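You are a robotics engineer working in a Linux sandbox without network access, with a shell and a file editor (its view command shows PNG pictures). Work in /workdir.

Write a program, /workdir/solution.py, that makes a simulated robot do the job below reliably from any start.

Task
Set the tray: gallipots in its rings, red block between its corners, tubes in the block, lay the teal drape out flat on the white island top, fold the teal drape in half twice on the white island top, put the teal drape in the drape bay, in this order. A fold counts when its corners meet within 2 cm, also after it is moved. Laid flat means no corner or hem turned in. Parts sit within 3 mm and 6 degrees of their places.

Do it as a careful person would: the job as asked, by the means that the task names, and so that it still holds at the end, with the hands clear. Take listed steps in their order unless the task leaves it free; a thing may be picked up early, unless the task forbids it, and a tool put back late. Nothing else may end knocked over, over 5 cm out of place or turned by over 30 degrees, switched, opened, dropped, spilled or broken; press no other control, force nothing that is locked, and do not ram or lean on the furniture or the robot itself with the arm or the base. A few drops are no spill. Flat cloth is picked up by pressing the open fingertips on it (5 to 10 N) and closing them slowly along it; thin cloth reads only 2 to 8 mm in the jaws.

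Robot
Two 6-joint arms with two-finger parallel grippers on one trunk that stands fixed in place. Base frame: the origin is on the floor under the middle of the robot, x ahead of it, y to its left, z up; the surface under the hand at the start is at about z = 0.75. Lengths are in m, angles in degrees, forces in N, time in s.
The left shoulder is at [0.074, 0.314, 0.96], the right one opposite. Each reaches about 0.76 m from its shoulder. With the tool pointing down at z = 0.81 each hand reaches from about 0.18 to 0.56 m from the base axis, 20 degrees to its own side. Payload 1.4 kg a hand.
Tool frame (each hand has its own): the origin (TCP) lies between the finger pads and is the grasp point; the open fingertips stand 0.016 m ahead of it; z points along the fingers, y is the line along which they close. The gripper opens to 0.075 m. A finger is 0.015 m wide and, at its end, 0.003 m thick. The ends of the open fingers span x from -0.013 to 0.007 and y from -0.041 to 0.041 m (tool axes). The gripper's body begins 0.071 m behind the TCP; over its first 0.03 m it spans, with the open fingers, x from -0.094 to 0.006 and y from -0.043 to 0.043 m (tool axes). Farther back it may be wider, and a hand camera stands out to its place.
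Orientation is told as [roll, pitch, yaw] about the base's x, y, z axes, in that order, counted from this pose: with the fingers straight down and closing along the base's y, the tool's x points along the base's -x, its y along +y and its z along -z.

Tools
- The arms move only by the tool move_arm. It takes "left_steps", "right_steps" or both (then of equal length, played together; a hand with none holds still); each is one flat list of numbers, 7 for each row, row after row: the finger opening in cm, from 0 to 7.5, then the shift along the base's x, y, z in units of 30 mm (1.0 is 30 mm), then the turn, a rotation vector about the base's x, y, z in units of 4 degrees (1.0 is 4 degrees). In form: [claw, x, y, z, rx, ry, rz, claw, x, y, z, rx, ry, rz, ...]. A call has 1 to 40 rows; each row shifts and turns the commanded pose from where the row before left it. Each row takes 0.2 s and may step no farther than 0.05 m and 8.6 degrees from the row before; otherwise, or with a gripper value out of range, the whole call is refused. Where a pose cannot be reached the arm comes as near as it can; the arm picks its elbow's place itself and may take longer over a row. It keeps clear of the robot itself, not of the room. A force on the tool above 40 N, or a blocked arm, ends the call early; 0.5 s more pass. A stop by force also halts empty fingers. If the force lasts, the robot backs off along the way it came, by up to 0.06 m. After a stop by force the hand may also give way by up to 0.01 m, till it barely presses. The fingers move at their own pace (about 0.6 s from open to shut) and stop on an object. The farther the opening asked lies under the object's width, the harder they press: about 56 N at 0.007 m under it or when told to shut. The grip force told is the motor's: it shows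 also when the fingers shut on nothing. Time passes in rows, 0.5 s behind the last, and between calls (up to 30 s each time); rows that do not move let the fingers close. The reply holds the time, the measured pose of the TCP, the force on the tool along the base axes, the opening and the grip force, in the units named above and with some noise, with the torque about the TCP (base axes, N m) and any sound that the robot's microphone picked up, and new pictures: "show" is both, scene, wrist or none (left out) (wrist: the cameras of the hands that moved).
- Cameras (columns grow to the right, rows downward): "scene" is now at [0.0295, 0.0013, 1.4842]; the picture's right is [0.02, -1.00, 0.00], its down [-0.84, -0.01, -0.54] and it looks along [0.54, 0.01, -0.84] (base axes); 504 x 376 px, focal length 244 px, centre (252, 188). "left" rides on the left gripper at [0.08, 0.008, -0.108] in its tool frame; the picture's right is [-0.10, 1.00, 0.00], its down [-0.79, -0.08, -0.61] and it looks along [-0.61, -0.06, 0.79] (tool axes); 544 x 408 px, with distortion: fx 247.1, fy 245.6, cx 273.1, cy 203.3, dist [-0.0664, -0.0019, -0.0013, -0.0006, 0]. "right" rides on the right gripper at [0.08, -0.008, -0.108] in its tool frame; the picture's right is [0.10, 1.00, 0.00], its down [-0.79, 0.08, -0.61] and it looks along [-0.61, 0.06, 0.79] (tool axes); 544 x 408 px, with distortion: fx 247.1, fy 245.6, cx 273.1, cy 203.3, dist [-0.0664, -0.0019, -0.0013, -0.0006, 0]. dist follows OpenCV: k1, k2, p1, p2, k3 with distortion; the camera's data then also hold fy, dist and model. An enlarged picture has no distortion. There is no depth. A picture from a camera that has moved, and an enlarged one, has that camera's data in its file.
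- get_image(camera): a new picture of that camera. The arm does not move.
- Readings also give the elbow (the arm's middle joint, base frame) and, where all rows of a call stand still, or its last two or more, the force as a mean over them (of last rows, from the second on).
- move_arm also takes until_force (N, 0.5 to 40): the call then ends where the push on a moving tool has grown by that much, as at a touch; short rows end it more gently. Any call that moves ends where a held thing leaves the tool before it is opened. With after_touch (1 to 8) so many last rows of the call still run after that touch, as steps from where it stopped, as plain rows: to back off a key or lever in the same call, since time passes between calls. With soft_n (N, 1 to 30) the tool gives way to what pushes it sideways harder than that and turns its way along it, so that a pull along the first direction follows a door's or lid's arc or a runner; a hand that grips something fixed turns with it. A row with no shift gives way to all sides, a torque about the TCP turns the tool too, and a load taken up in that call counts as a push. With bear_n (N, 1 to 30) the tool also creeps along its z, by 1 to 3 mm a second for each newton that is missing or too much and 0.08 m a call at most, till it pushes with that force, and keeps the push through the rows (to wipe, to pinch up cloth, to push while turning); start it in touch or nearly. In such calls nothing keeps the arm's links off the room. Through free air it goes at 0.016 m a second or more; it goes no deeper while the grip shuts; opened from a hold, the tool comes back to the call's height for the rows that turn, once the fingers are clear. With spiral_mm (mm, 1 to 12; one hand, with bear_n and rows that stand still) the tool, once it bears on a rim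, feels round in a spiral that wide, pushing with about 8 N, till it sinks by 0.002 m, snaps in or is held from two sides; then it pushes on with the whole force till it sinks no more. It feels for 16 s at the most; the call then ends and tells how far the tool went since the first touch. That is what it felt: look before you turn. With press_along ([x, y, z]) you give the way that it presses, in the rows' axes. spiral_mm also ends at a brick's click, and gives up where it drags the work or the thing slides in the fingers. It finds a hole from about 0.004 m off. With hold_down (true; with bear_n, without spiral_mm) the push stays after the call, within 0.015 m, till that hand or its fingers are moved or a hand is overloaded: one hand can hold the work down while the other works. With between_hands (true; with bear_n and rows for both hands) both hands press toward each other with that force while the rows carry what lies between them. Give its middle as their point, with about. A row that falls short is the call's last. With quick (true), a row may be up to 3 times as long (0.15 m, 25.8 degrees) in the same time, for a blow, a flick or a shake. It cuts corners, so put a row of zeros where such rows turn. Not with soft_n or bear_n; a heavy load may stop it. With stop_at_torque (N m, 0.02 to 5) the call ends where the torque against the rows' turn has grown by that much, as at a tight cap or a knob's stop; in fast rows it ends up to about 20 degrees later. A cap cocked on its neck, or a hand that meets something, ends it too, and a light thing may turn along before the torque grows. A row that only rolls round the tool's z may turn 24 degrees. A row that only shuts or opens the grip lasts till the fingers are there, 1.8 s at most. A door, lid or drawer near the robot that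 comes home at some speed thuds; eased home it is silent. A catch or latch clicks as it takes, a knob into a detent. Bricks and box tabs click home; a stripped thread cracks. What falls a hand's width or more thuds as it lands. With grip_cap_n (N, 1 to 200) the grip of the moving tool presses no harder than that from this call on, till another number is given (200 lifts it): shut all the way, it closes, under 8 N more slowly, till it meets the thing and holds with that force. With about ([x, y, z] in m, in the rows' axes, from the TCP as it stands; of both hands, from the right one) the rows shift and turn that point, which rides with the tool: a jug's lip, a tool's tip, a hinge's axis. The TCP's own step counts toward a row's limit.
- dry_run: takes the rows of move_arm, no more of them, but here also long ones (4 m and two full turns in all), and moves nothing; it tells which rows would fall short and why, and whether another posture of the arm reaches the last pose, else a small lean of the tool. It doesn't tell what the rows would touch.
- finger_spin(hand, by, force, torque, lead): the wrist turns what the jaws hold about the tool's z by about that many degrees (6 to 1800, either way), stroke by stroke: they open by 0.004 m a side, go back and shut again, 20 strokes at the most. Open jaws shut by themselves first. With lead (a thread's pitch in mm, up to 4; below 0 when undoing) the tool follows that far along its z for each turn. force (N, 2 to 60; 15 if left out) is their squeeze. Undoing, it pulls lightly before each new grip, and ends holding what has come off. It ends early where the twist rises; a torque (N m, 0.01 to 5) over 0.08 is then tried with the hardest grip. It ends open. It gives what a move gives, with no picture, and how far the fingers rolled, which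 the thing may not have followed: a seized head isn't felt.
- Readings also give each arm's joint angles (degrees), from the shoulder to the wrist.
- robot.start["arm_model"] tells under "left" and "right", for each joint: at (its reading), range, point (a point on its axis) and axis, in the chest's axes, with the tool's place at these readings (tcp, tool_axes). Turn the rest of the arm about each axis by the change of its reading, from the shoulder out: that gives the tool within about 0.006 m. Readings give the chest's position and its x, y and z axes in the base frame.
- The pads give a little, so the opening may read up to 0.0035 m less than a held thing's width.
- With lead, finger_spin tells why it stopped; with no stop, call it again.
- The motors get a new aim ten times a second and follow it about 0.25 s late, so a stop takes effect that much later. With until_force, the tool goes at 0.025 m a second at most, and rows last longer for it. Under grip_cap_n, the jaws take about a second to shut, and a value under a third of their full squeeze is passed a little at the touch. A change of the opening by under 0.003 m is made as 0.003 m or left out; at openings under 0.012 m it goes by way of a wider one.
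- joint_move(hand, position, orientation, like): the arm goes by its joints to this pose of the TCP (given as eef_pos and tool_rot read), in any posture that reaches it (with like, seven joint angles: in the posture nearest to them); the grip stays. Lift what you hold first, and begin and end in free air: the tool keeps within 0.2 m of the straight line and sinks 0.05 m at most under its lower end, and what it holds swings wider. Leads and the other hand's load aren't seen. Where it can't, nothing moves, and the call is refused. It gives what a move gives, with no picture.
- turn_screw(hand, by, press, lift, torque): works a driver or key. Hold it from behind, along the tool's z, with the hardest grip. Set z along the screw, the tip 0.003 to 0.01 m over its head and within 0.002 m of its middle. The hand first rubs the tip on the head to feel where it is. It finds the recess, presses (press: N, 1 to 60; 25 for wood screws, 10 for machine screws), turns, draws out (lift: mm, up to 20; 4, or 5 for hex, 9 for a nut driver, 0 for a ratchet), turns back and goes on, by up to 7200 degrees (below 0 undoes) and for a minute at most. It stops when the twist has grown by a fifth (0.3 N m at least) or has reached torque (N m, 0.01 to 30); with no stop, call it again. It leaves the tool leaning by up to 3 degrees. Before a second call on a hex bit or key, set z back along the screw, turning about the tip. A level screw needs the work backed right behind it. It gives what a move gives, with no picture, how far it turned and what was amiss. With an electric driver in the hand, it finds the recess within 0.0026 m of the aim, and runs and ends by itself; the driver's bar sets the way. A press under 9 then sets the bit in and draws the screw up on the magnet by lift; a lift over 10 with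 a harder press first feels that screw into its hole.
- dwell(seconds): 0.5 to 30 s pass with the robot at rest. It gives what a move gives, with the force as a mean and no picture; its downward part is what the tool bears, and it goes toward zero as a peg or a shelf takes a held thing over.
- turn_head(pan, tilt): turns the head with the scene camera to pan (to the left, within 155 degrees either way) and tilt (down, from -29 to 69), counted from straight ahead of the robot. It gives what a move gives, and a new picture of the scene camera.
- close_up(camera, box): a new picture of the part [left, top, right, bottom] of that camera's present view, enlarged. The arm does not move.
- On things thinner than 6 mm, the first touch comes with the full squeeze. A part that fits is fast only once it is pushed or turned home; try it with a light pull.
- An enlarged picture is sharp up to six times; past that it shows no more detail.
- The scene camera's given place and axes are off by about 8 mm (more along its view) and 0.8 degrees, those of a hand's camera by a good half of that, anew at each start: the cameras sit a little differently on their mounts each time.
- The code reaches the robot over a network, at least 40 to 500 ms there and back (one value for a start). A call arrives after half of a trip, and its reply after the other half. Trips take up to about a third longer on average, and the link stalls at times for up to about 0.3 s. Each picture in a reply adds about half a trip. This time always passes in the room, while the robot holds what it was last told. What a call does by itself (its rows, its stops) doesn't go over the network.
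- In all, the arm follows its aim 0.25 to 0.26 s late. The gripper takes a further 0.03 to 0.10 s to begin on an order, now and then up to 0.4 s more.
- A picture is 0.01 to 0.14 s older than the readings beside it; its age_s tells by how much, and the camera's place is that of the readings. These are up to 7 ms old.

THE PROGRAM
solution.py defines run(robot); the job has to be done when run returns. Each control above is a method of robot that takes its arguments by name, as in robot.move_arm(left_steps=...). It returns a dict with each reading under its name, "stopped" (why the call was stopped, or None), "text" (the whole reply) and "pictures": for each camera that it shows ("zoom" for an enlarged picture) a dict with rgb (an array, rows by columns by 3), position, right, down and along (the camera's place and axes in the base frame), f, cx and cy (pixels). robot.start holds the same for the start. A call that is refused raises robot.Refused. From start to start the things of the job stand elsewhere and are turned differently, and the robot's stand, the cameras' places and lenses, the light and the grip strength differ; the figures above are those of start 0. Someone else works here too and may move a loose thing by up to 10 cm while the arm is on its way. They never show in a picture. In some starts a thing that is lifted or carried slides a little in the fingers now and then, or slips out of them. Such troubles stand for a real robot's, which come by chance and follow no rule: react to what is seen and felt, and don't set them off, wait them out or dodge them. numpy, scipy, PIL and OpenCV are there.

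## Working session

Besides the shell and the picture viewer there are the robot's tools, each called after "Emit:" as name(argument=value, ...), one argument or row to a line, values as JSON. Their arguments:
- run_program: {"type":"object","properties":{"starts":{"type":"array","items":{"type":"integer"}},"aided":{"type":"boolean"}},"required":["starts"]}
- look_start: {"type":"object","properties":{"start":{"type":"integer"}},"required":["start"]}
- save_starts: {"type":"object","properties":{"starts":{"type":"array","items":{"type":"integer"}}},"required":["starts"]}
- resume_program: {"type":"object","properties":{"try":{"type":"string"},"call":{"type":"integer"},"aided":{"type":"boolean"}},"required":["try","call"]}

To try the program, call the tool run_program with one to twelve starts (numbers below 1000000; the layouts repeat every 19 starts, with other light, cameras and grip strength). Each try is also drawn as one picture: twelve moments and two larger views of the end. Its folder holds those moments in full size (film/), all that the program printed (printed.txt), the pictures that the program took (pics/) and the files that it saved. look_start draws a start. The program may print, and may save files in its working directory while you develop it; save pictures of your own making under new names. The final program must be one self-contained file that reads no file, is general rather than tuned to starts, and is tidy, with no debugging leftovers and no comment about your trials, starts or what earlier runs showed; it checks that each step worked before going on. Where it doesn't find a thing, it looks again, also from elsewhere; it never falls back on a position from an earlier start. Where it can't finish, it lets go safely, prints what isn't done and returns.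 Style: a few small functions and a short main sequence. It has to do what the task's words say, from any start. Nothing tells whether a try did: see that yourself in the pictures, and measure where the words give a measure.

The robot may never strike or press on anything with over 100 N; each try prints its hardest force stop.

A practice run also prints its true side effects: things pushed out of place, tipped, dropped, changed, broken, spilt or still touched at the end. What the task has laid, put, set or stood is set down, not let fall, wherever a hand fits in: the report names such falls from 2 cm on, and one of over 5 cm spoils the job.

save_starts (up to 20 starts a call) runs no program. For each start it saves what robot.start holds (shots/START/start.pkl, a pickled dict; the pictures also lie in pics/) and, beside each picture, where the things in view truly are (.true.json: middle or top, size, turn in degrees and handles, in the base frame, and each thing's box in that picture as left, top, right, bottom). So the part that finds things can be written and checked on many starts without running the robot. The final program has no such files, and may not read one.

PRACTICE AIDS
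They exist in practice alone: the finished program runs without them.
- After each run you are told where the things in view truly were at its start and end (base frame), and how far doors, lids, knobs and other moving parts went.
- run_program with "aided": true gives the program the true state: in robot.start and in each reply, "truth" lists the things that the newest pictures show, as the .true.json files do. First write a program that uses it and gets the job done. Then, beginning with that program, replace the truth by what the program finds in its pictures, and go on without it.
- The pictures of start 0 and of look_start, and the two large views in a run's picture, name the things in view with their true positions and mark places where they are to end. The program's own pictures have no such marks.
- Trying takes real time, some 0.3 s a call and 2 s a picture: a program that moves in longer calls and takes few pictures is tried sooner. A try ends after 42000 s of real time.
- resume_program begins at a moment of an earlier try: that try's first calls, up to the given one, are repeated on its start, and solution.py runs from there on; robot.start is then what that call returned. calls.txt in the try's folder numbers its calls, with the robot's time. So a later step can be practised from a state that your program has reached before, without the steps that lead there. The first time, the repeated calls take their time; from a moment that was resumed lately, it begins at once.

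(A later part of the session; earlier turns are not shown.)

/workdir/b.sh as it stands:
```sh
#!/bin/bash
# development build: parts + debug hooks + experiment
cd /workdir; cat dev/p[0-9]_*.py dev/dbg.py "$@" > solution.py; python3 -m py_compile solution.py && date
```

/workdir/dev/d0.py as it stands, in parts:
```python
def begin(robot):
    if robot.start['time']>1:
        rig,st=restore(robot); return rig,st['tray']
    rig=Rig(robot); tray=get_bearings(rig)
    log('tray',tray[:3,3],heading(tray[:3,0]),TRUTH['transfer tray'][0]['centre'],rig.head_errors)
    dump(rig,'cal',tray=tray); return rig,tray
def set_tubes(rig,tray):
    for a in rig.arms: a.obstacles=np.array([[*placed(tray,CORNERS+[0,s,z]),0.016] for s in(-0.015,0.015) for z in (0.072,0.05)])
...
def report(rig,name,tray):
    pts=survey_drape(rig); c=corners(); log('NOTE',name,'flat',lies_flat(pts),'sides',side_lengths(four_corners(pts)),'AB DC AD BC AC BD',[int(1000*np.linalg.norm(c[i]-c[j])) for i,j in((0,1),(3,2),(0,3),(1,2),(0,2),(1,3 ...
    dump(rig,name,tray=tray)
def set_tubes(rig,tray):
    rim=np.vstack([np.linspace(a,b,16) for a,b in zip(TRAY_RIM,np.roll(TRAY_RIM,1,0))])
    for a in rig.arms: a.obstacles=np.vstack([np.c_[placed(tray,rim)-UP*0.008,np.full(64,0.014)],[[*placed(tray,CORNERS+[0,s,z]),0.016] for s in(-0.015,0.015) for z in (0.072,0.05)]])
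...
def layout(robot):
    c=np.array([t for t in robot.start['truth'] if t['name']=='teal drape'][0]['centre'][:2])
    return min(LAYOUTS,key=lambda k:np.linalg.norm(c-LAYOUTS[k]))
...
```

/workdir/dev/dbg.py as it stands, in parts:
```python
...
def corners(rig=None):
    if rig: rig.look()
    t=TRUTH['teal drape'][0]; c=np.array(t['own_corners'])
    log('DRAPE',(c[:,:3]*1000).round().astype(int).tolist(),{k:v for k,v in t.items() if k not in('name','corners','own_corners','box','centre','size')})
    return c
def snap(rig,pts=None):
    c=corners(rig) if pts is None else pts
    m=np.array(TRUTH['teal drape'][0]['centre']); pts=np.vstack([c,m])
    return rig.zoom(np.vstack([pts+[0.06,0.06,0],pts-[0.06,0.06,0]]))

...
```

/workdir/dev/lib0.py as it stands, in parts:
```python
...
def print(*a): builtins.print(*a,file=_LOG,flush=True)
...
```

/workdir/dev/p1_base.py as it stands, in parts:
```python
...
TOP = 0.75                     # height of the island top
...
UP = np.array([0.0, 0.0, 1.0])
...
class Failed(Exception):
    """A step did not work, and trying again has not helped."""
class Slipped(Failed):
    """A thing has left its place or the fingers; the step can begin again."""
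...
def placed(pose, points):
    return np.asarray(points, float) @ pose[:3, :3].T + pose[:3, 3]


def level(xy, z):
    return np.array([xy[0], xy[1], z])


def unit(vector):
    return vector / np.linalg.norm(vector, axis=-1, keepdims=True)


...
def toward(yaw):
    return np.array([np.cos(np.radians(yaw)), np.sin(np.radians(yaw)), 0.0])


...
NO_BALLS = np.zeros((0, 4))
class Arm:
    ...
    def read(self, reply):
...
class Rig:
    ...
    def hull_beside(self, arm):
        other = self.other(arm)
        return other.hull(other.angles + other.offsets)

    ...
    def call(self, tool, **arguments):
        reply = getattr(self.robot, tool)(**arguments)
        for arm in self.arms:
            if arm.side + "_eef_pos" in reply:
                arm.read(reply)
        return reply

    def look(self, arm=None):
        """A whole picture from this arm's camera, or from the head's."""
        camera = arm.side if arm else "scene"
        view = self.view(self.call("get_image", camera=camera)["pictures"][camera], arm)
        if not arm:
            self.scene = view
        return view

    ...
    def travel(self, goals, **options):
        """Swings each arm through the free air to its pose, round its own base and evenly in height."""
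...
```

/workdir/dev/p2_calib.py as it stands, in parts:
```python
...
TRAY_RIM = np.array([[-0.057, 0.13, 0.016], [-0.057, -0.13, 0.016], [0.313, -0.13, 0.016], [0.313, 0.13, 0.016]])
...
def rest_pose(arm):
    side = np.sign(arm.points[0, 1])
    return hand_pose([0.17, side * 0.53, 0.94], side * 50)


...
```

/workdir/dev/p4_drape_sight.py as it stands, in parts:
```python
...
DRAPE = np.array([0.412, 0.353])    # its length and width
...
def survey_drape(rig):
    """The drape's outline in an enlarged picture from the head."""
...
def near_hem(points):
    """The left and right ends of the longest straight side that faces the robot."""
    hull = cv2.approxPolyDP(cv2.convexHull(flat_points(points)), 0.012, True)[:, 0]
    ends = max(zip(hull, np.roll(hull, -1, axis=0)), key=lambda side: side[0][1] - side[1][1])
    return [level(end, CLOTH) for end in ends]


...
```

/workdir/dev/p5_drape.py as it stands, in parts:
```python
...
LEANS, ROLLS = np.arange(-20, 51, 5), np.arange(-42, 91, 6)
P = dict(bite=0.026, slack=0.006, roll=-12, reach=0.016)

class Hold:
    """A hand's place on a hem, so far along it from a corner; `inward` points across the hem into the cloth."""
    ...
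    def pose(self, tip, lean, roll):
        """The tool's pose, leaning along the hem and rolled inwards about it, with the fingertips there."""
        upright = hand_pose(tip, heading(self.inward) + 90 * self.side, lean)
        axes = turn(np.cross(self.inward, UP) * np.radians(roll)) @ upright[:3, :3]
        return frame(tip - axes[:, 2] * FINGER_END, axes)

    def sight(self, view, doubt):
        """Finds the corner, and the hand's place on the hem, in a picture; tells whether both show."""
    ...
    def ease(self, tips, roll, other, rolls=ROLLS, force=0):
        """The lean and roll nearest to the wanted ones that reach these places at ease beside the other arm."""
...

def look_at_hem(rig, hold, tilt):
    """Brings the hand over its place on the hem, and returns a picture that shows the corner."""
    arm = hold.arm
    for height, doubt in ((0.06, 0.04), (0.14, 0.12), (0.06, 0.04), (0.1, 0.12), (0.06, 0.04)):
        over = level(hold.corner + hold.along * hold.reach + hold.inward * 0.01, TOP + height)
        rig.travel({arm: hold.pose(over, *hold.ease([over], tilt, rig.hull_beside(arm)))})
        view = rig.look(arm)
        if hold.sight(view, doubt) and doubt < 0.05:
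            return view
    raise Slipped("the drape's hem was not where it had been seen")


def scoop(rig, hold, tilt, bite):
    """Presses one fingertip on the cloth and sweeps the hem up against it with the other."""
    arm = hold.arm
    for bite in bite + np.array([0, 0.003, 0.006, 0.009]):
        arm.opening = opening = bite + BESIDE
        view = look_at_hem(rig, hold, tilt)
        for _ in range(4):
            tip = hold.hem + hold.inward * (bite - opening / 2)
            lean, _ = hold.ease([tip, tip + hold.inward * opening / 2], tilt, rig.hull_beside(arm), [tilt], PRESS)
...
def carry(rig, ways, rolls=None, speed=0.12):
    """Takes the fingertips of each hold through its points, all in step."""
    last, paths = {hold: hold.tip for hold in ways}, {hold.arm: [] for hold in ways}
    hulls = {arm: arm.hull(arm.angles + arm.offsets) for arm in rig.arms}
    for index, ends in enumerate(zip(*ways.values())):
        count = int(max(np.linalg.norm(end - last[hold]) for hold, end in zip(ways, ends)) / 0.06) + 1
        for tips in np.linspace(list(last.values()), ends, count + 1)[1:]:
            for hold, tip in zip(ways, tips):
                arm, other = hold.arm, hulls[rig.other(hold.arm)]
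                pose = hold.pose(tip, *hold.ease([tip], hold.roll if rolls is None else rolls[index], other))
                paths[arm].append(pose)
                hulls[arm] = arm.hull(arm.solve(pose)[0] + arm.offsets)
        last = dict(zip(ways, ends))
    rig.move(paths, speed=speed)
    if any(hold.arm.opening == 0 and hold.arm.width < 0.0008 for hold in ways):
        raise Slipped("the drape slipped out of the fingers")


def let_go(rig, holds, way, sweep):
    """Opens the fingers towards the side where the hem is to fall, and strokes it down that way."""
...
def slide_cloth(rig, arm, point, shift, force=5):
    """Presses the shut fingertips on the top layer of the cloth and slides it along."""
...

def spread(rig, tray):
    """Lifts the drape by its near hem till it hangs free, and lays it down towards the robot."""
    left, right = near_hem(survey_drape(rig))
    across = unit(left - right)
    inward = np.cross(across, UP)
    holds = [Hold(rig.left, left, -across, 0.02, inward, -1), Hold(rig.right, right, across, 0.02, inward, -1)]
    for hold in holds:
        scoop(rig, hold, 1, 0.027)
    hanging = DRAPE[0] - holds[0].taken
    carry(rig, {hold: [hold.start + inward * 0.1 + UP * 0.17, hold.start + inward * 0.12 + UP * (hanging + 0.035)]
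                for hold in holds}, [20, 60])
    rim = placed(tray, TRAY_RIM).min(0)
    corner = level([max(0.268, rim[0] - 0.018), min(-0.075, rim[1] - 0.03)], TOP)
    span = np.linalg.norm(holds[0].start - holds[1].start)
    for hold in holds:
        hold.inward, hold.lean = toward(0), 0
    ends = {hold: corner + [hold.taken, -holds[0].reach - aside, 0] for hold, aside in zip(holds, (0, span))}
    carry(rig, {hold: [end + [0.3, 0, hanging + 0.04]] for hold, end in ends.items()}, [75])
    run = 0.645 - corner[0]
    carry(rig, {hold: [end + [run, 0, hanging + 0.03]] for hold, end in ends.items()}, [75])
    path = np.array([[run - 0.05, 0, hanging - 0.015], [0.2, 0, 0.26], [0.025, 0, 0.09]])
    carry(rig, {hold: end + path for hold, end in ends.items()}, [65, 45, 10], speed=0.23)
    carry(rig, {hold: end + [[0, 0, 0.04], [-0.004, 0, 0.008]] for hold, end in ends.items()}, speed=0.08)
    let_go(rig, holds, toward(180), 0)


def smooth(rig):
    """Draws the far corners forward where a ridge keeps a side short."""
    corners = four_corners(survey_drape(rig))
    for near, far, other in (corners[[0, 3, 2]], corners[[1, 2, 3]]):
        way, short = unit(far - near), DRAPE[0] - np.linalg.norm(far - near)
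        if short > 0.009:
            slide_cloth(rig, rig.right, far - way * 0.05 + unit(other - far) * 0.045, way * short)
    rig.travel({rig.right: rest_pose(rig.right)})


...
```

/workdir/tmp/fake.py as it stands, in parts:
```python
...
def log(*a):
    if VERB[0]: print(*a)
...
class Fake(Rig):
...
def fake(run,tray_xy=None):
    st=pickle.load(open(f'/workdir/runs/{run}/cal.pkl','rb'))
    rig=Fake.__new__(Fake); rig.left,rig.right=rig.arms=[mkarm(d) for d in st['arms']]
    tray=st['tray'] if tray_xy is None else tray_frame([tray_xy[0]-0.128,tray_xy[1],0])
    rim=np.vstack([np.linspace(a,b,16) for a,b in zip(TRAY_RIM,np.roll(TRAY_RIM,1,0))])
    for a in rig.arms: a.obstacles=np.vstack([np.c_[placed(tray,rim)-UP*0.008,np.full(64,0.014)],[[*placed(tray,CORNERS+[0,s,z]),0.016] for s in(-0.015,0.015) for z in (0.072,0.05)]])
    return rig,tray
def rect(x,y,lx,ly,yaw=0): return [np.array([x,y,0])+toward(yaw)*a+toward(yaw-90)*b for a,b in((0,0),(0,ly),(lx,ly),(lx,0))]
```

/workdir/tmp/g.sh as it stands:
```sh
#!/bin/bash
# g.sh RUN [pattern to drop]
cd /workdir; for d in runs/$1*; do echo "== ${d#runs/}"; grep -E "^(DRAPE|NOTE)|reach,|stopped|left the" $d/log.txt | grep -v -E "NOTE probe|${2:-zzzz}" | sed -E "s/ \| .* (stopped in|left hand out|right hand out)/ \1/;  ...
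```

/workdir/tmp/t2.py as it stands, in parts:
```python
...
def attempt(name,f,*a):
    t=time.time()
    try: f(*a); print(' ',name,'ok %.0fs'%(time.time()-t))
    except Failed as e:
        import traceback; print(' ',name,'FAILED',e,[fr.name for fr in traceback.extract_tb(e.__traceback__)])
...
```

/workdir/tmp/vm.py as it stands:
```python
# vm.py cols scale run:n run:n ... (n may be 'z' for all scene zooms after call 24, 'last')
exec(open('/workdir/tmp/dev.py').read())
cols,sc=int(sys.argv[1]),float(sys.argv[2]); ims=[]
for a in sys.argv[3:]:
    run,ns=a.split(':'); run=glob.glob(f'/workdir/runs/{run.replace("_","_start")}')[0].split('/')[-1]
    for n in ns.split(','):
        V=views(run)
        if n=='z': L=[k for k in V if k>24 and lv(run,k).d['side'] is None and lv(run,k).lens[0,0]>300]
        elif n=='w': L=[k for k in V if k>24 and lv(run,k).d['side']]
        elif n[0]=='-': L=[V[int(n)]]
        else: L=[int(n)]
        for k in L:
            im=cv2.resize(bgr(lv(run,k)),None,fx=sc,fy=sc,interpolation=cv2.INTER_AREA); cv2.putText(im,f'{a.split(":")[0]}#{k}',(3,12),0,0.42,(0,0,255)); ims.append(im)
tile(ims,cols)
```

View /workdir/tmp/m.png

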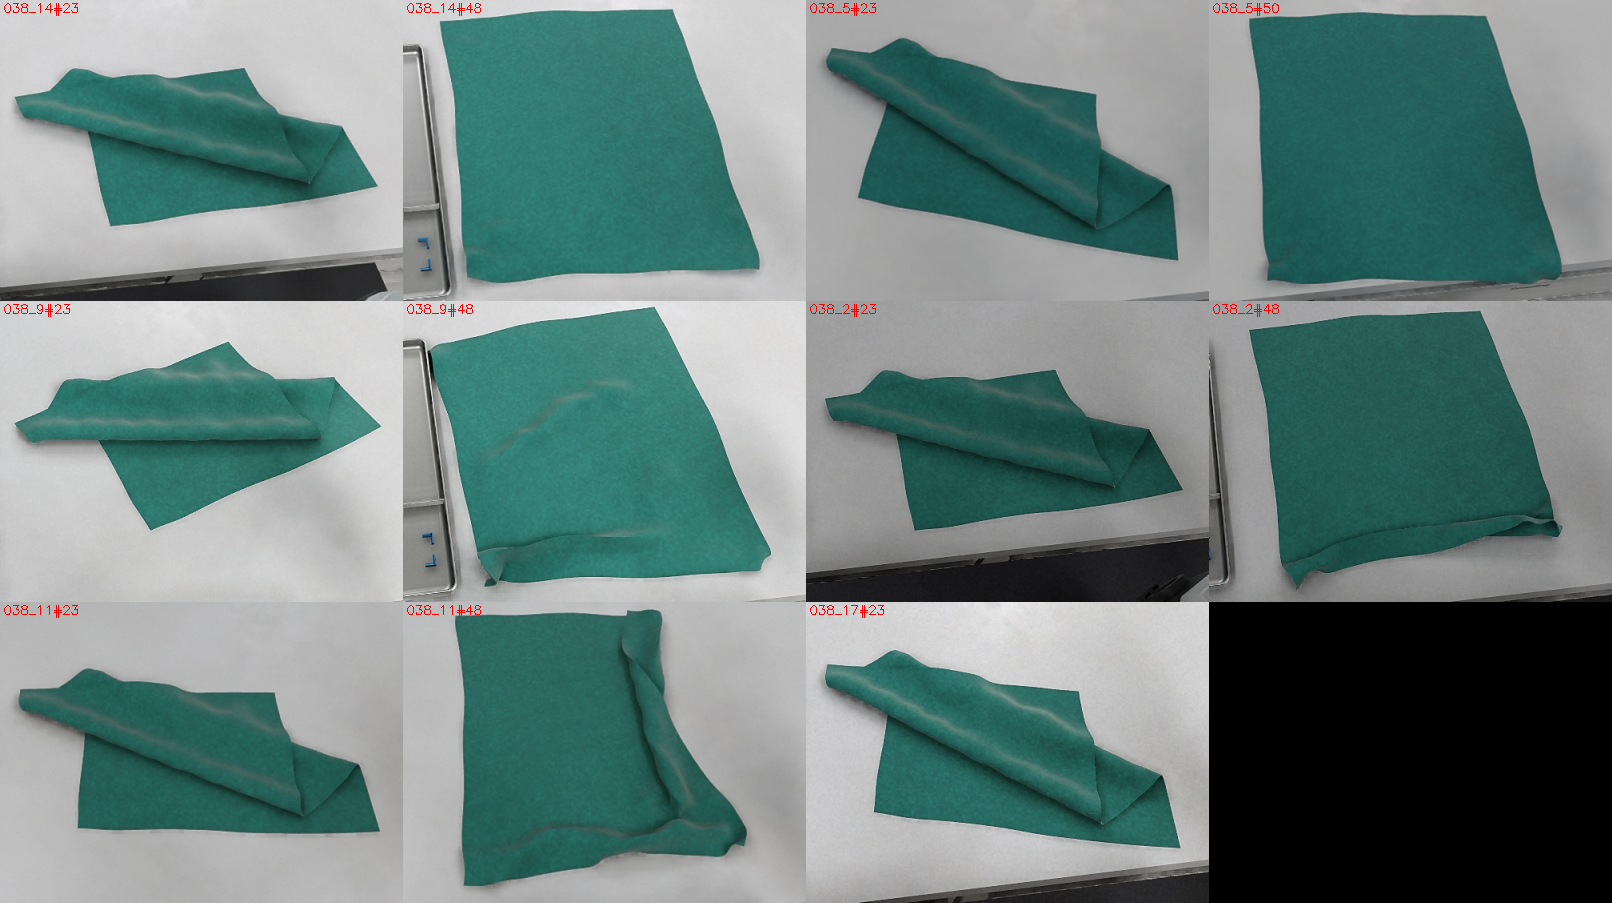

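```bash
cd /workdir && python3 - <<'E'
s=open('dev/p5_drape.py').read()
old=s[s.index('def look_at_hem'):s.index('def scoop')]
new='''def look_at_hem(rig, hold, tilt):
    """Brings the hand over its place on the hem, and returns a picture that shows the corner."""
    arm = hold.arm
    for back, doubt in ((0.07, 0.04), (0.15, 0.12), (0.07, 0.04), (0.11, 0.12), (0.07, 0.04)):
        tip = level(hold.corner + hold.along * hold.reach + hold.inward * 0.01, TOP)
        away = unit(UP * 0.4 - hold.pose(tip, *hold.ease([tip], tilt, NO_BALLS))[:3, 2])
        over = tip + away * back
        rig.travel({arm: hold.pose(over, *hold.ease([tip + UP * 0.01, over], tilt, rig.hull_beside(arm)))})
        view = rig.look(arm)
        if hold.sight(view, doubt) and doubt < 0.05:
            return view
    raise Slipped("the drape's hem was not where it had been seen")


'''
s=s.replace(old,new)
s=s.replace("count = int(max(np.linalg.norm(end - last[hold]) for hold, end in zip(ways, ends)) / 0.06) + 1","count = int(max(np.linalg.norm(end - last[hold]) for hold, end in zip(ways, ends)) / (0.6 * speed)) + 1")
old=s[s.index('def spread'):s.index('def smooth')]
new='''def within_reach(rig):
    """The ends of the drape's near hem, after they have been pushed clear of the robot."""
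    for _ in range(3):
        left, right = near_hem(survey_drape(rig))
        across = unit(left - right)
        ends = [(rig.left, left, -across), (rig.right, right, across)]
        close = [(arm, end, along) for arm, end, along in ends if end[0] < 0.258]
        for arm, end, along in close:
            slide_cloth(rig, arm, end + np.cross(across, UP) * 0.05 + along * 0.05, toward(0) * (0.28 - end[0]))
            rig.travel({arm: rest_pose(arm)})
        if not close:
            return left, right
    raise Failed("the drape's hem lies too near the robot")


def lift_drape(rig):
    left, right = within_reach(rig)
    across = unit(left - right)
    inward = np.cross(across, UP)
    holds = [Hold(rig.left, left, -across, 0.03, inward, -1), Hold(rig.right, right, across, 0.03, inward, -1)]
    for hold in holds:
        scoop(rig, hold, 1, 0.029)
    hanging = DRAPE[0] - holds[0].taken
    carry(rig, {hold: [hold.start + inward * 0.1 + UP * 0.17, hold.start + inward * 0.12 + UP * (hanging + 0.035)]
                for hold in holds}, [20, 60])
    return holds


def lay(rig, tray, holds, clear, swing, slant, over, late):
    hanging = DRAPE[0] - holds[0].taken
    rim = placed(tray, TRAY_RIM).min(0)
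    corner = level([max(0.262, rim[0] - 0.022), min(-0.085, rim[1] - 0.04)], TOP)
    span = np.linalg.norm(holds[0].start - holds[1].start)
    for hold in holds:
        hold.inward, hold.lean = toward(0), 0
    ends = {hold: corner + [hold.taken, -holds[0].reach - aside, 0] for hold, aside in zip(holds, (0, span))}
    run, high = 0.625 - corner[0], hanging + clear
    carry(rig, {hold: [end + [run - swing, 0, high]] for hold, end in ends.items()}, [75])
    rig.call("dwell", seconds=1.5)
    path = np.array([[run, 0, high], [run - slant, 0, run - slant + over], [0.2, 0, 0.2 + late], [0.03, 0, 0.03 + late + 0.01]])
    first = 0 if swing else 1
    carry(rig, {hold: end + path[first:] for hold, end in ends.items()}, [75, 70, 45, 10][first:], speed=0.23)
    carry(rig, {hold: end + [[0, 0, 0.025], [-0.004, 0, 0.008]] for hold, end in ends.items()}, speed=0.08)
    return corner


def spread(rig, tray):
    """Lifts the drape by its near hem till it hangs free, and lays it down towards the robot."""
    holds = lift_drape(rig)
    lay(rig, tray, holds, **P['lay'])
    let_go(rig, holds, toward(180), 0)


'''
s=s.replace(old,new)
s=s.replace("P = dict(bite=0.026, slack=0.006, roll=-12, reach=0.016)","P = dict(bite=0.028, slack=0.006, roll=-12, reach=0.03, lay=dict(clear=0.035, swing=0.135, slant=0.02, over=0.0, late=0.025))")
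open('dev/p5_drape.py','w').write(s)
E
cat > dev/e17.py <<'E'
VAR=dict(a=dict(clear=0.035,swing=0.135,slant=0.02,over=0.0,late=0.025),
         b=dict(clear=0.055,swing=0.135,slant=0.02,over=0.0,late=0.025),
         c=dict(clear=0.03,swing=0,slant=0.04,over=0.0,late=0.02))
def run(robot):
    k=layout(robot); order={14:'abc',5:'bca',9:'cab',17:'acb',2:'bac',11:'cba'}[k]
    rig,tray=begin(robot); set_tubes(rig,tray)
    try:
        holds=lift_drape(rig); corners(rig)
        for i,v in enumerate(order):
            if i: carry(rig,{h:[h.tip+[0.1,0,0.17],h.tip+[0.14,0,0.42]] for h in holds},[20,60])
            c=lay(rig,tray,holds,**VAR[v]); log('NOTE variant',v,c[:2]); snap(rig)
        let_go(rig,holds,toward(180),0); report(rig,'laid',tray)
    except Failed as e:
        import traceback; log('NOTE FAILED',e,[fr.name for fr in traceback.extract_tb(e.__traceback__)]); snap(rig)
E
cat > tmp/t3.py <<'E'
exec(open('/workdir/tmp/t2.py').read().split('for run,xy')[0])
Fake.call=lambda s,*a,**k: None
for run,xy in (('036_start14',(.428,.08)),('036_start5',(.478,.13)),('036_start17',(.428,.23))):
    print(run,xy)
    x0=max(.262,xy[0]-.207); y0=min(-.085,xy[1]-.17); yc=min(-.105,xy[1]-.2)
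    rig,tray=fake(run,xy); CL[0]=rect(.3,y0-.08,.2,.353); attempt('spread',spread,rig,tray)
    rig,tray=fake(run,xy); attempt('push',slide_cloth,rig,rig.right,np.array([.216+.06,-.395,0]),np.array([.064,0,0]))
    rig,tray=fake(run,xy); CL[0]=rect(x0,y0,.41,.353); attempt('fold1',fold_across,rig,tray)
E
python3 tmp/t3.py; ./b.sh dev/d0.py dev/e17.py
```

```text
036_start14 (0.428, 0.08)
   left J3 37 carry<lay<spread<attempt
  spread ok 3s
  push ok 0s
  fold1 ok 2s
036_start5 (0.478, 0.13)
   left J3 33 carry<lay<spread<attempt
  spread ok 2s
  push ok 0s
   clearance 0.029 scoop<fold<fold_across<attempt
  fold1 ok 1s
036_start17 (0.428, 0.23)
   left J3 32 carry<lay<spread<attempt
  spread ok 2s
  push ok 0s
  fold1 ok 2s
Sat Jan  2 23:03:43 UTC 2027
```

Emit:
run_program(
  starts=[14,5,9,17,2,11],
  aided=true,
)

```text
start 14: the program ran to its end; ended at 162 s after 65 calls; force stops 0; side effects: none; picture: runs/039_start14/film.png
truly, at the start (base frame, m): steel gallipot middle [0.297, 0.261, 0.765], turned -72.0 degrees; steel gallipot middle [0.381, 0.255, 0.765], turned 105.0 degrees; red tube block middle [0.491, 0.275, 0.764], turned -83.0 degrees; flushing tube middle [0.564, 0.294, 0.794], turned -93.0 degrees; flushing tube middle [0.608, 0.292, 0.794], turned -93.0 degrees; teal drape middle [0.379, -0.332, 0.756], its own corners [[0.26, -0.202, 0.751], [0.279, -0.554, 0.751], [0.473, -0.445, 0.751], [0.458, -0.109, 0.751]], 47% lying open; white island top top [0.475, -0.265, 0.75], turned -90.0 degrees; drape bay top [0.486, 0.08, 0.754], turned -90.0 degrees; transfer tray middle [0.428, 0.08, 0.76], turned -90.0 degrees; island labels drawer middle [0.36, 0.015, 0.617], slid to 0.0 (shut 0.0, open 0.361); white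 tube stand middle [0.586, 0.293, 0.763], turned -93.0 degrees
truly, at the end (base frame, m): steel gallipot middle [0.297, 0.261, 0.765], turned -72.0 degrees; steel gallipot middle [0.381, 0.255, 0.765], turned 105.0 degrees; red tube block middle [0.491, 0.275, 0.764], turned -83.0 degrees; flushing tube middle [0.564, 0.294, 0.794], turned -93.0 degrees; flushing tube middle [0.608, 0.292, 0.794], turned -93.0 degrees; teal drape middle [0.468, -0.261, 0.751], its own corners [[0.266, -0.085, 0.751], [0.258, -0.417, 0.751], [0.664, -0.444, 0.751], [0.676, -0.087, 0.751]], 99% lying open; white island top top [0.475, -0.265, 0.75], turned -90.0 degrees; drape bay top [0.486, 0.08, 0.754], turned -90.0 degrees; island denuding drawer middle [0.36, -0.595, 0.617], slid to 0.0 (shut 0.0, open 0.361)
truly, parts that move: island labels drawer slides from 0 (shut) to 361 (open) mm: 0 at the start, 0 to 0 on the way, 0 at the end; island denuding drawer slides from 0 (shut) to 361 (open) mm: 0 at the start, 0 to 0 on the way, 0 at the end; island blocks drawer slides from 0 (shut) to 361 (open) mm: 0 at the start, 0 to 0 on the way, 0 at the end

start 5: the program ran to its end; ended at 158 s after 67 calls; force stops 0; side effects: none; picture: runs/039_start5/film.png
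truly, at the start (base frame, m): steel gallipot middle [0.297, 0.436, 0.765], turned -108.0 degrees; steel gallipot middle [0.391, 0.409, 0.765], turned -100.0 degrees; red tube block middle [0.505, 0.425, 0.764], turned -90.0 degrees; flushing tube middle [0.578, 0.427, 0.794], turned -68.0 degrees; flushing tube middle [0.619, 0.443, 0.794], turned -68.0 degrees; teal drape middle [0.461, -0.187, 0.756], its own corners [[0.399, -0.021, 0.751], [0.286, -0.355, 0.751], [0.508, -0.327, 0.751], [0.617, -0.009, 0.751]], 48% lying open; white island top top [0.525, -0.115, 0.75], turned -90.0 degrees; drape bay top [0.536, 0.23, 0.754], turned -90.0 degrees; transfer tray middle [0.478, 0.23, 0.76], turned -90.0 degrees; island labels drawer middle [0.41, 0.165, 0.617], slid to 0.0 (shut 0.0, open 0.361)
truly, at the end (base frame, m): steel gallipot middle [0.297, 0.436, 0.765], turned -108.0 degrees; steel gallipot middle [0.391, 0.409, 0.765], turned -100.0 degrees; red tube block middle [0.505, 0.425, 0.764], turned -90.0 degrees; flushing tube middle [0.578, 0.427, 0.794], turned -68.0 degrees; flushing tube middle [0.619, 0.443, 0.794], turned -68.0 degrees; teal drape middle [0.484, -0.256, 0.752], its own corners [[0.272, -0.089, 0.751], [0.284, -0.432, 0.751], [0.664, -0.423, 0.751], [0.676, -0.073, 0.751]], 95% lying open; white island top top [0.525, -0.115, 0.75], turned -90.0 degrees; drape bay top [0.536, 0.23, 0.754], turned -90.0 degrees; yellow carry incubator lid middle [0.379, -0.855, 0.913], turned to -0.0 degrees (shut 0.0, open 95.0); island denuding drawer middle [0.41, -0.445, 0.617], slid to 0.0 (shut 0.0, open 0.361); yellow carry incubator middle [0.39, -0.855, 0.838], turned 90.0 degrees
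truly, parts that move: island labels drawer slides from 0 (shut) to 361 (open) mm: 0 at the start, 0 to 0 on the way, 0 at the end; island denuding drawer slides from 0 (shut) to 361 (open) mm: 0 at the start, 0 to 0 on the way, 0 at the end; yellow carry incubator lid turns from 0 (shut) to 95 (open) degrees: -0 at the start, -0 to -0 on the way, -0 at the end; island tissue drawer slides from 0 (shut) to 361 (open) mm: 0 at the start, 0 to 0 on the way, 0 at the end; island blocks drawer slides from 0 (shut) to 361 (open) mm: 0 at the start, 0 to 0 on the way, 0 at the end; yellow carry incubator power switch turns from -11 (shut) to 11 (open) degrees: -11 at the start, -11 to -11 on the way, -11 at the end

start 9: the program ran to its end; ended at 156 s after 73 calls; force stops 0; side effects: none; picture: runs/039_start9/film.png
truly, at the start (base frame, m): steel gallipot middle [0.295, 0.306, 0.765], turned -78.0 degrees; steel gallipot middle [0.361, 0.283, 0.765], turned -91.0 degrees; red tube block middle [0.435, 0.279, 0.764], turned -99.0 degrees; flushing tube middle [0.529, 0.255, 0.794], turned -75.0 degrees; flushing tube middle [0.571, 0.266, 0.794], turned -75.0 degrees; teal drape middle [0.462, -0.344, 0.756], its own corners [[0.314, -0.248, 0.751], [0.423, -0.584, 0.751], [0.583, -0.43, 0.751], [0.482, -0.108, 0.751]], 48% lying open; white island top top [0.475, -0.265, 0.75], turned -90.0 degrees; drape bay top [0.486, 0.08, 0.754], turned -90.0 degrees; transfer tray middle [0.428, 0.08, 0.76], turned -90.0 degrees; island labels drawer middle [0.36, 0.015, 0.617], slid to 0.0 (shut 0.0, open 0.361); white tube stand middle [0.55, 0.261, 0.763], turned -75.0 degrees
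truly, at the end (base frame, m): steel gallipot middle [0.295, 0.306, 0.765], turned -78.0 degrees; steel gallipot middle [0.361, 0.283, 0.765], turned -91.0 degrees; red tube block middle [0.435, 0.279, 0.764], turned -99.0 degrees; flushing tube middle [0.529, 0.255, 0.794], turned -75.0 degrees; flushing tube middle [0.571, 0.266, 0.794], turned -75.0 degrees; teal drape middle [0.464, -0.27, 0.751], its own corners [[0.258, -0.095, 0.764], [0.264, -0.437, 0.751], [0.669, -0.444, 0.751], [0.664, -0.087, 0.752]], 100% lying open; white island top top [0.475, -0.265, 0.75], turned -90.0 degrees; drape bay top [0.486, 0.08, 0.754], turned -90.0 degrees; island denuding drawer middle [0.36, -0.595, 0.617], slid to 0.0 (shut 0.0, open 0.361)
truly, parts that move: island labels drawer slides from 0 (shut) to 361 (open) mm: 0 at the start, 0 to 0 on the way, 0 at the end; island denuding drawer slides from 0 (shut) to 361 (open) mm: 0 at the start, 0 to 0 on the way, 0 at the end; island tissue drawer slides from 0 (shut) to 361 (open) mm: 0 at the start, 0 to 0 on the way, 0 at the end; island blocks drawer slides from 0 (shut) to 361 (open) mm: 0 at the start, 0 to 0 on the way, 0 at the end; island third cable flap turns from 0 (shut) to 95 (open) degrees: -0 at the start, -0 to -0 on the way, -0 at the end

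start 17: the program ran to its end; ended at 151 s after 71 calls; force stops 0; side effects: none; picture: runs/039_start17/film.png
truly, at the start (base frame, m): steel gallipot middle [0.27, 0.384, 0.765], turned -102.0 degrees; steel gallipot middle [0.338, 0.396, 0.765], turned 77.0 degrees; red tube block middle [0.433, 0.363, 0.764], turned -89.0 degrees; flushing tube middle [0.504, 0.361, 0.794], turned -74.0 degrees; flushing tube middle [0.546, 0.373, 0.794], turned -74.0 degrees; teal drape middle [0.376, -0.252, 0.756], its own corners [[0.3, -0.092, 0.751], [0.216, -0.435, 0.751], [0.434, -0.387, 0.751], [0.516, -0.061, 0.751]], 48% lying open; white island top top [0.475, -0.165, 0.75], turned -90.0 degrees; drape bay top [0.486, 0.18, 0.754], turned -90.0 degrees; transfer tray middle [0.428, 0.18, 0.76], turned -90.0 degrees; white tube stand middle [0.525, 0.367, 0.763], turned -74.0 degrees; island labels drawer middle [0.36, 0.115, 0.617], slid to 0.0 (shut 0.0, open 0.361)
truly, at the end (base frame, m): steel gallipot middle [0.27, 0.384, 0.765], turned -102.0 degrees; steel gallipot middle [0.338, 0.396, 0.765], turned 77.0 degrees; red tube block middle [0.433, 0.363, 0.764], turned -89.0 degrees; flushing tube middle [0.504, 0.361, 0.794], turned -74.0 degrees; flushing tube middle [0.546, 0.373, 0.794], turned -74.0 degrees; teal drape middle [0.465, -0.267, 0.752], its own corners [[0.26, -0.095, 0.756], [0.262, -0.434, 0.751], [0.678, -0.432, 0.751], [0.653, -0.076, 0.757]], 97% lying open; white island top top [0.475, -0.165, 0.75], turned -90.0 degrees; drape bay top [0.486, 0.18, 0.754], turned -90.0 degrees; island denuding drawer middle [0.36, -0.495, 0.617], slid to 0.0 (shut 0.0, open 0.361); yellow carry incubator lid middle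 [0.329, -0.905, 0.913], turned to -0.0 degrees (shut 0.0, open 95.0); white tube stand middle [0.525, 0.367, 0.763], turned -74.0 degrees; yellow carry incubator middle [0.34, -0.905, 0.838], turned 90.0 degrees
truly, parts that move: island labels drawer slides from 0 (shut) to 361 (open) mm: 0 at the start, 0 to 0 on the way, 0 at the end; island denuding drawer slides from 0 (shut) to 361 (open) mm: 0 at the start, 0 to 0 on the way, 0 at the end; yellow carry incubator lid turns from 0 (shut) to 95 (open) degrees: -0 at the start, -0 to -0 on the way, -0 at the end; island tissue drawer slides from 0 (shut) to 361 (open) mm: 0 at the start, 0 to 0 on the way, 0 at the end; island blocks drawer slides from 0 (shut) to 361 (open) mm: 0 at the start, 0 to 0 on the way, 0 at the end

start 2: the program ran to its end; ended at 164 s after 73 calls; force stops 0; side effects: none; picture: runs/039_start2/film.png
truly, at the start (base frame, m): steel gallipot middle [0.286, 0.352, 0.765], turned -104.0 degrees; steel gallipot middle [0.37, 0.327, 0.765], turned -84.0 degrees; red tube block middle [0.484, 0.326, 0.764], turned -111.0 degrees; flushing tube middle [0.573, 0.314, 0.794], turned -62.0 degrees; flushing tube middle [0.612, 0.335, 0.794], turned -62.0 degrees; teal drape middle [0.353, -0.274, 0.756], its own corners [[0.236, -0.142, 0.751], [0.249, -0.494, 0.751], [0.446, -0.39, 0.751], [0.435, -0.053, 0.751]], 48% lying open; white island top top [0.475, -0.215, 0.75], turned -90.0 degrees; drape bay top [0.486, 0.13, 0.754], turned -90.0 degrees; transfer tray middle [0.428, 0.13, 0.76], turned -90.0 degrees; island labels drawer middle [0.36, 0.065, 0.617], slid to 0.0 (shut 0.0, open 0.361); white tube stand middle [0.593, 0.324, 0.763], turned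 -62.0 degrees
truly, at the end (base frame, m): steel gallipot middle [0.286, 0.352, 0.765], turned -104.0 degrees; steel gallipot middle [0.37, 0.327, 0.765], turned -84.0 degrees; red tube block middle [0.484, 0.326, 0.764], turned -111.0 degrees; flushing tube middle [0.573, 0.314, 0.794], turned -62.0 degrees; flushing tube middle [0.612, 0.335, 0.794], turned -62.0 degrees; teal drape middle [0.451, -0.264, 0.751], its own corners [[0.245, -0.086, 0.751], [0.248, -0.424, 0.751], [0.655, -0.44, 0.751], [0.652, -0.084, 0.751]], 99% lying open; white island top top [0.475, -0.215, 0.75], turned -90.0 degrees; drape bay top [0.486, 0.13, 0.754], turned -90.0 degrees; island denuding drawer middle [0.36, -0.545, 0.617], slid to 0.0 (shut 0.0, open 0.361)
truly, parts that move: island labels drawer slides from 0 (shut) to 361 (open) mm: 0 at the start, 0 to 0 on the way, 0 at the end; island denuding drawer slides from 0 (shut) to 361 (open) mm: 0 at the start, 0 to 0 on the way, 0 at the end; yellow carry incubator lid turns from 0 (shut) to 95 (open) degrees: -0 at the start, -0 to -0 on the way, -0 at the end; island tissue drawer slides from 0 (shut) to 361 (open) mm: 0 at the start, 0 to 0 on the way, 0 at the end; island blocks drawer slides from 0 (shut) to 361 (open) mm: 0 at the start, 0 to 0 on the way, 0 at the end

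start 11: the program ran to its end; ended at 160 s after 73 calls; force stops 0; side effects: none; picture: runs/039_start11/film.png
truly, at the start (base frame, m): steel gallipot middle [0.26, 0.421, 0.765], turned 161.0 degrees; steel gallipot middle [0.35, 0.411, 0.765], turned -94.0 degrees; red tube block middle [0.465, 0.419, 0.764], turned 109.0 degrees; flushing tube middle [0.581, 0.422, 0.794], turned -111.0 degrees; flushing tube middle [0.623, 0.407, 0.794], turned -111.0 degrees; teal drape middle [0.469, -0.171, 0.756], its own corners [[0.376, -0.021, 0.751], [0.332, -0.371, 0.751], [0.543, -0.3, 0.751], [0.587, 0.035, 0.751]], 47% lying open; white island top top [0.475, -0.115, 0.75], turned -90.0 degrees; drape bay top [0.486, 0.23, 0.754], turned -90.0 degrees; transfer tray middle [0.428, 0.23, 0.76], turned -90.0 degrees; white tube stand middle [0.602, 0.414, 0.763], turned -111.0 degrees; island labels drawer middle [0.36, 0.165, 0.617], slid to 0.0 (shut 0.0, open 0.361)
truly, at the end (base frame, m): steel gallipot middle [0.26, 0.421, 0.765], turned 161.0 degrees; steel gallipot middle [0.35, 0.411, 0.765], turned -94.0 degrees; red tube block middle [0.465, 0.419, 0.764], turned 109.0 degrees; flushing tube middle [0.581, 0.422, 0.794], turned -111.0 degrees; flushing tube middle [0.623, 0.407, 0.794], turned -111.0 degrees; teal drape middle [0.451, -0.27, 0.751], its own corners [[0.254, -0.086, 0.759], [0.234, -0.424, 0.754], [0.643, -0.458, 0.751], [0.663, -0.102, 0.752]], 98% lying open; white island top top [0.475, -0.115, 0.75], turned -90.0 degrees; drape bay top [0.486, 0.23, 0.754], turned -90.0 degrees; yellow carry incubator lid middle [0.329, -0.855, 0.913], turned to -0.0 degrees (shut 0.0, open 95.0); island denuding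 drawer middle [0.36, -0.445, 0.617], slid to 0.0 (shut 0.0, open 0.361); yellow carry incubator middle [0.34, -0.855, 0.838], turned 90.0 degrees; yellow carry incubator latch middle [0.447, -0.855, 0.933], turned to 0.0 degrees (shut 0.0, open 90.0); transfer tray middle [0.428, 0.23, 0.76], turned -90.0 degrees
truly, parts that move: island labels drawer slides from 0 (shut) to 361 (open) mm: 0 at the start, 0 to 0 on the way, 0 at the end; island denuding drawer slides from 0 (shut) to 361 (open) mm: 0 at the start, 0 to 0 on the way, 0 at the end; yellow carry incubator lid turns from 0 (shut) to 95 (open) degrees: -0 at the start, -0 to -0 on the way, -0 at the end; yellow carry incubator latch turns from 0 (shut) to 90 (open) degrees: 0 at the start, 0 to 0 on the way, 0 at the end; island tissue drawer slides from 0 (shut) to 361 (open) mm: 0 at the start, 0 to 0 on the way, 0 at the end; island fourth cable flap turns from 0 (shut) to 95 (open) degrees: -0 at the start, -0 to -0 on the way, -0 at the end; island blocks drawer slides from 0 (shut) to 361 (open) mm: 0 at the start, 0 to 0 on the way, 0 at the end
```

```bash
cd /workdir; tmp/g.sh 039 "NOTE (press|slide)"; python3 tmp/vm.py 5 0.62 039_14:z 039_5:z 039_9:z 039_17:z 039_2:z 039_11:z
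```

```text
== 039_start11
scoop left .0028 taken .0283 reach .0326
#37 move_arm t=76.8 stopped in row 2 right hand : the held thing left the tool
scoop right .0 taken .0252 reach .0287
scoop right .0022 taken .0291 reach .0287
DRAPE 510 -52 1158 456 -375 1176 465 -418 795 547 -80 769 1.177 .12 
variant c .262 -.085 
DRAPE 281 -83 769 287 -419 779 632 -455 751 656 -102 753 .781 .88 
variant b .262 -.085 
DRAPE 278 -84 770 288 -418 779 631 -450 751 638 -94 753 .78 .86 
variant a .262 -.085 
DRAPE 278 -82 771 290 -418 780 642 -458 751 663 -102 752 .781 .9 
DRAPE 254 -86 759 234 -424 754 643 -458 751 663 -102 752 .767 .98 
laid flat True sides .339 .4106 .3535 .4086 AB DC AD BC AC BD 338 356 409 410 538 536 
== 039_start14
scoop left .0026 taken .0292 reach .0344
scoop right .0022 taken .0266 reach .0322
DRAPE 407 -211 1182 401 -524 1173 446 -543 795 445 -196 789 1.182 .11 
variant a .262 -.0856 
DRAPE 289 -99 786 294 -411 764 672 -434 751 677 -76 751 .79 .93 
variant b .262 -.0856 
DRAPE 297 -98 780 295 -411 762 669 -434 751 669 -78 751 .786 .93 
variant c .262 -.0856 
DRAPE 296 -98 773 293 -412 762 664 -444 751 676 -87 751 .784 .93 
DRAPE 266 -85 751 258 -417 751 664 -444 751 676 -87 751 .762 .99 
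laid flat False sides .3302 .4071 .3517 .4104 AB DC AD BC AC BD 332 357 410 406 535 532 
== 039_start17
scoop left .0026 taken .0275 reach .0306
scoop right .0022 taken .028 reach .0291
DRAPE 429 -115 1171 409 -443 1167 410 -474 802 473 -133 788 1.182 .12 
variant a .262 -.085 
DRAPE 276 -92 770 277 -424 755 656 -469 751 678 -113 757 .776 .96 
variant c .262 -.085 
DRAPE 272 -95 771 270 -419 751 644 -451 751 654 -97 757 .776 .92 
variant b .262 -.085 
DRAPE 281 -91 767 268 -421 751 678 -433 751 652 -76 757 .776 .95 
DRAPE 260 -95 756 262 -434 751 678 -432 751 653 -76 757 .767 .97 
laid flat True sides .3378 .4152 .356 .3948 AB DC AD BC AC BD 339 356 393 416 536 530 
== 039_start2
scoop left .0023 taken .0281 reach .0289
scoop right .0021 taken .0267 reach .0313
DRAPE 405 -145 1159 372 -478 1168 372 -498 790 455 -158 786 1.176 .11 
variant b .262 -.085 
DRAPE 268 -85 775 277 -419 765 617 -429 751 640 -82 751 .779 .89 
variant a .262 -.085 
DRAPE 267 -84 775 277 -418 763 660 -436 751 651 -79 751 .778 .93 
variant c .262 -.085 
DRAPE 267 -82 772 274 -418 763 655 -440 751 652 -84 751 .776 .95 
DRAPE 245 -86 751 248 -424 751 655 -440 751 652 -84 751 .762 .99 
laid flat True sides .3359 .4071 .3557 .4054 AB DC AD BC AC BD 338 356 407 407 541 528 
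== 039_start5
scoop left .0012 taken .0265 reach .0302
scoop right .0021 taken .0254 reach .0292
DRAPE 542 -87 1166 416 -391 1169 402 -375 768 560 -63 787 1.177 .1 
variant b .2741 -.085 
DRAPE 315 -88 751 303 -427 761 702 -409 751 624 -61 751 .781 .84 
variant c .2741 -.085 
DRAPE 290 -93 751 303 -427 761 659 -414 751 628 -75 751 .786 .83 
variant a .2741 -.085 
DRAPE 292 -92 753 303 -429 762 664 -423 751 676 -73 751 .772 .92 
DRAPE 272 -89 751 284 -432 751 664 -423 751 676 -73 751 .768 .95 
laid flat True sides .3415 .3967 .3504 .4039 AB DC AD BC AC BD 343 350 404 380 514 531 
== 039_start9
scoop left .0025 taken .03 reach .0337
scoop right .0021 taken .028 reach .0322
DRAPE 461 -210 1180 548 -527 1162 579 -538 791 511 -200 789 1.18 .1 
variant c .262 -.094 
DRAPE 298 -112 787 289 -426 758 662 -446 751 662 -90 752 .787 .91 
variant a .262 -.094 
DRAPE 300 -112 785 290 -425 758 673 -436 751 663 -80 752 .785 .93 
variant b .262 -.094 
DRAPE 299 -110 781 288 -425 758 669 -444 751 664 -87 752 .781 .94 
DRAPE 258 -95 764 264 -437 751 669 -444 751 664 -87 752 .764 1.0 
laid flat True sides .3419 .4026 .3567 .4021 AB DC AD BC AC BD 342 357 406 405 539 531 
```

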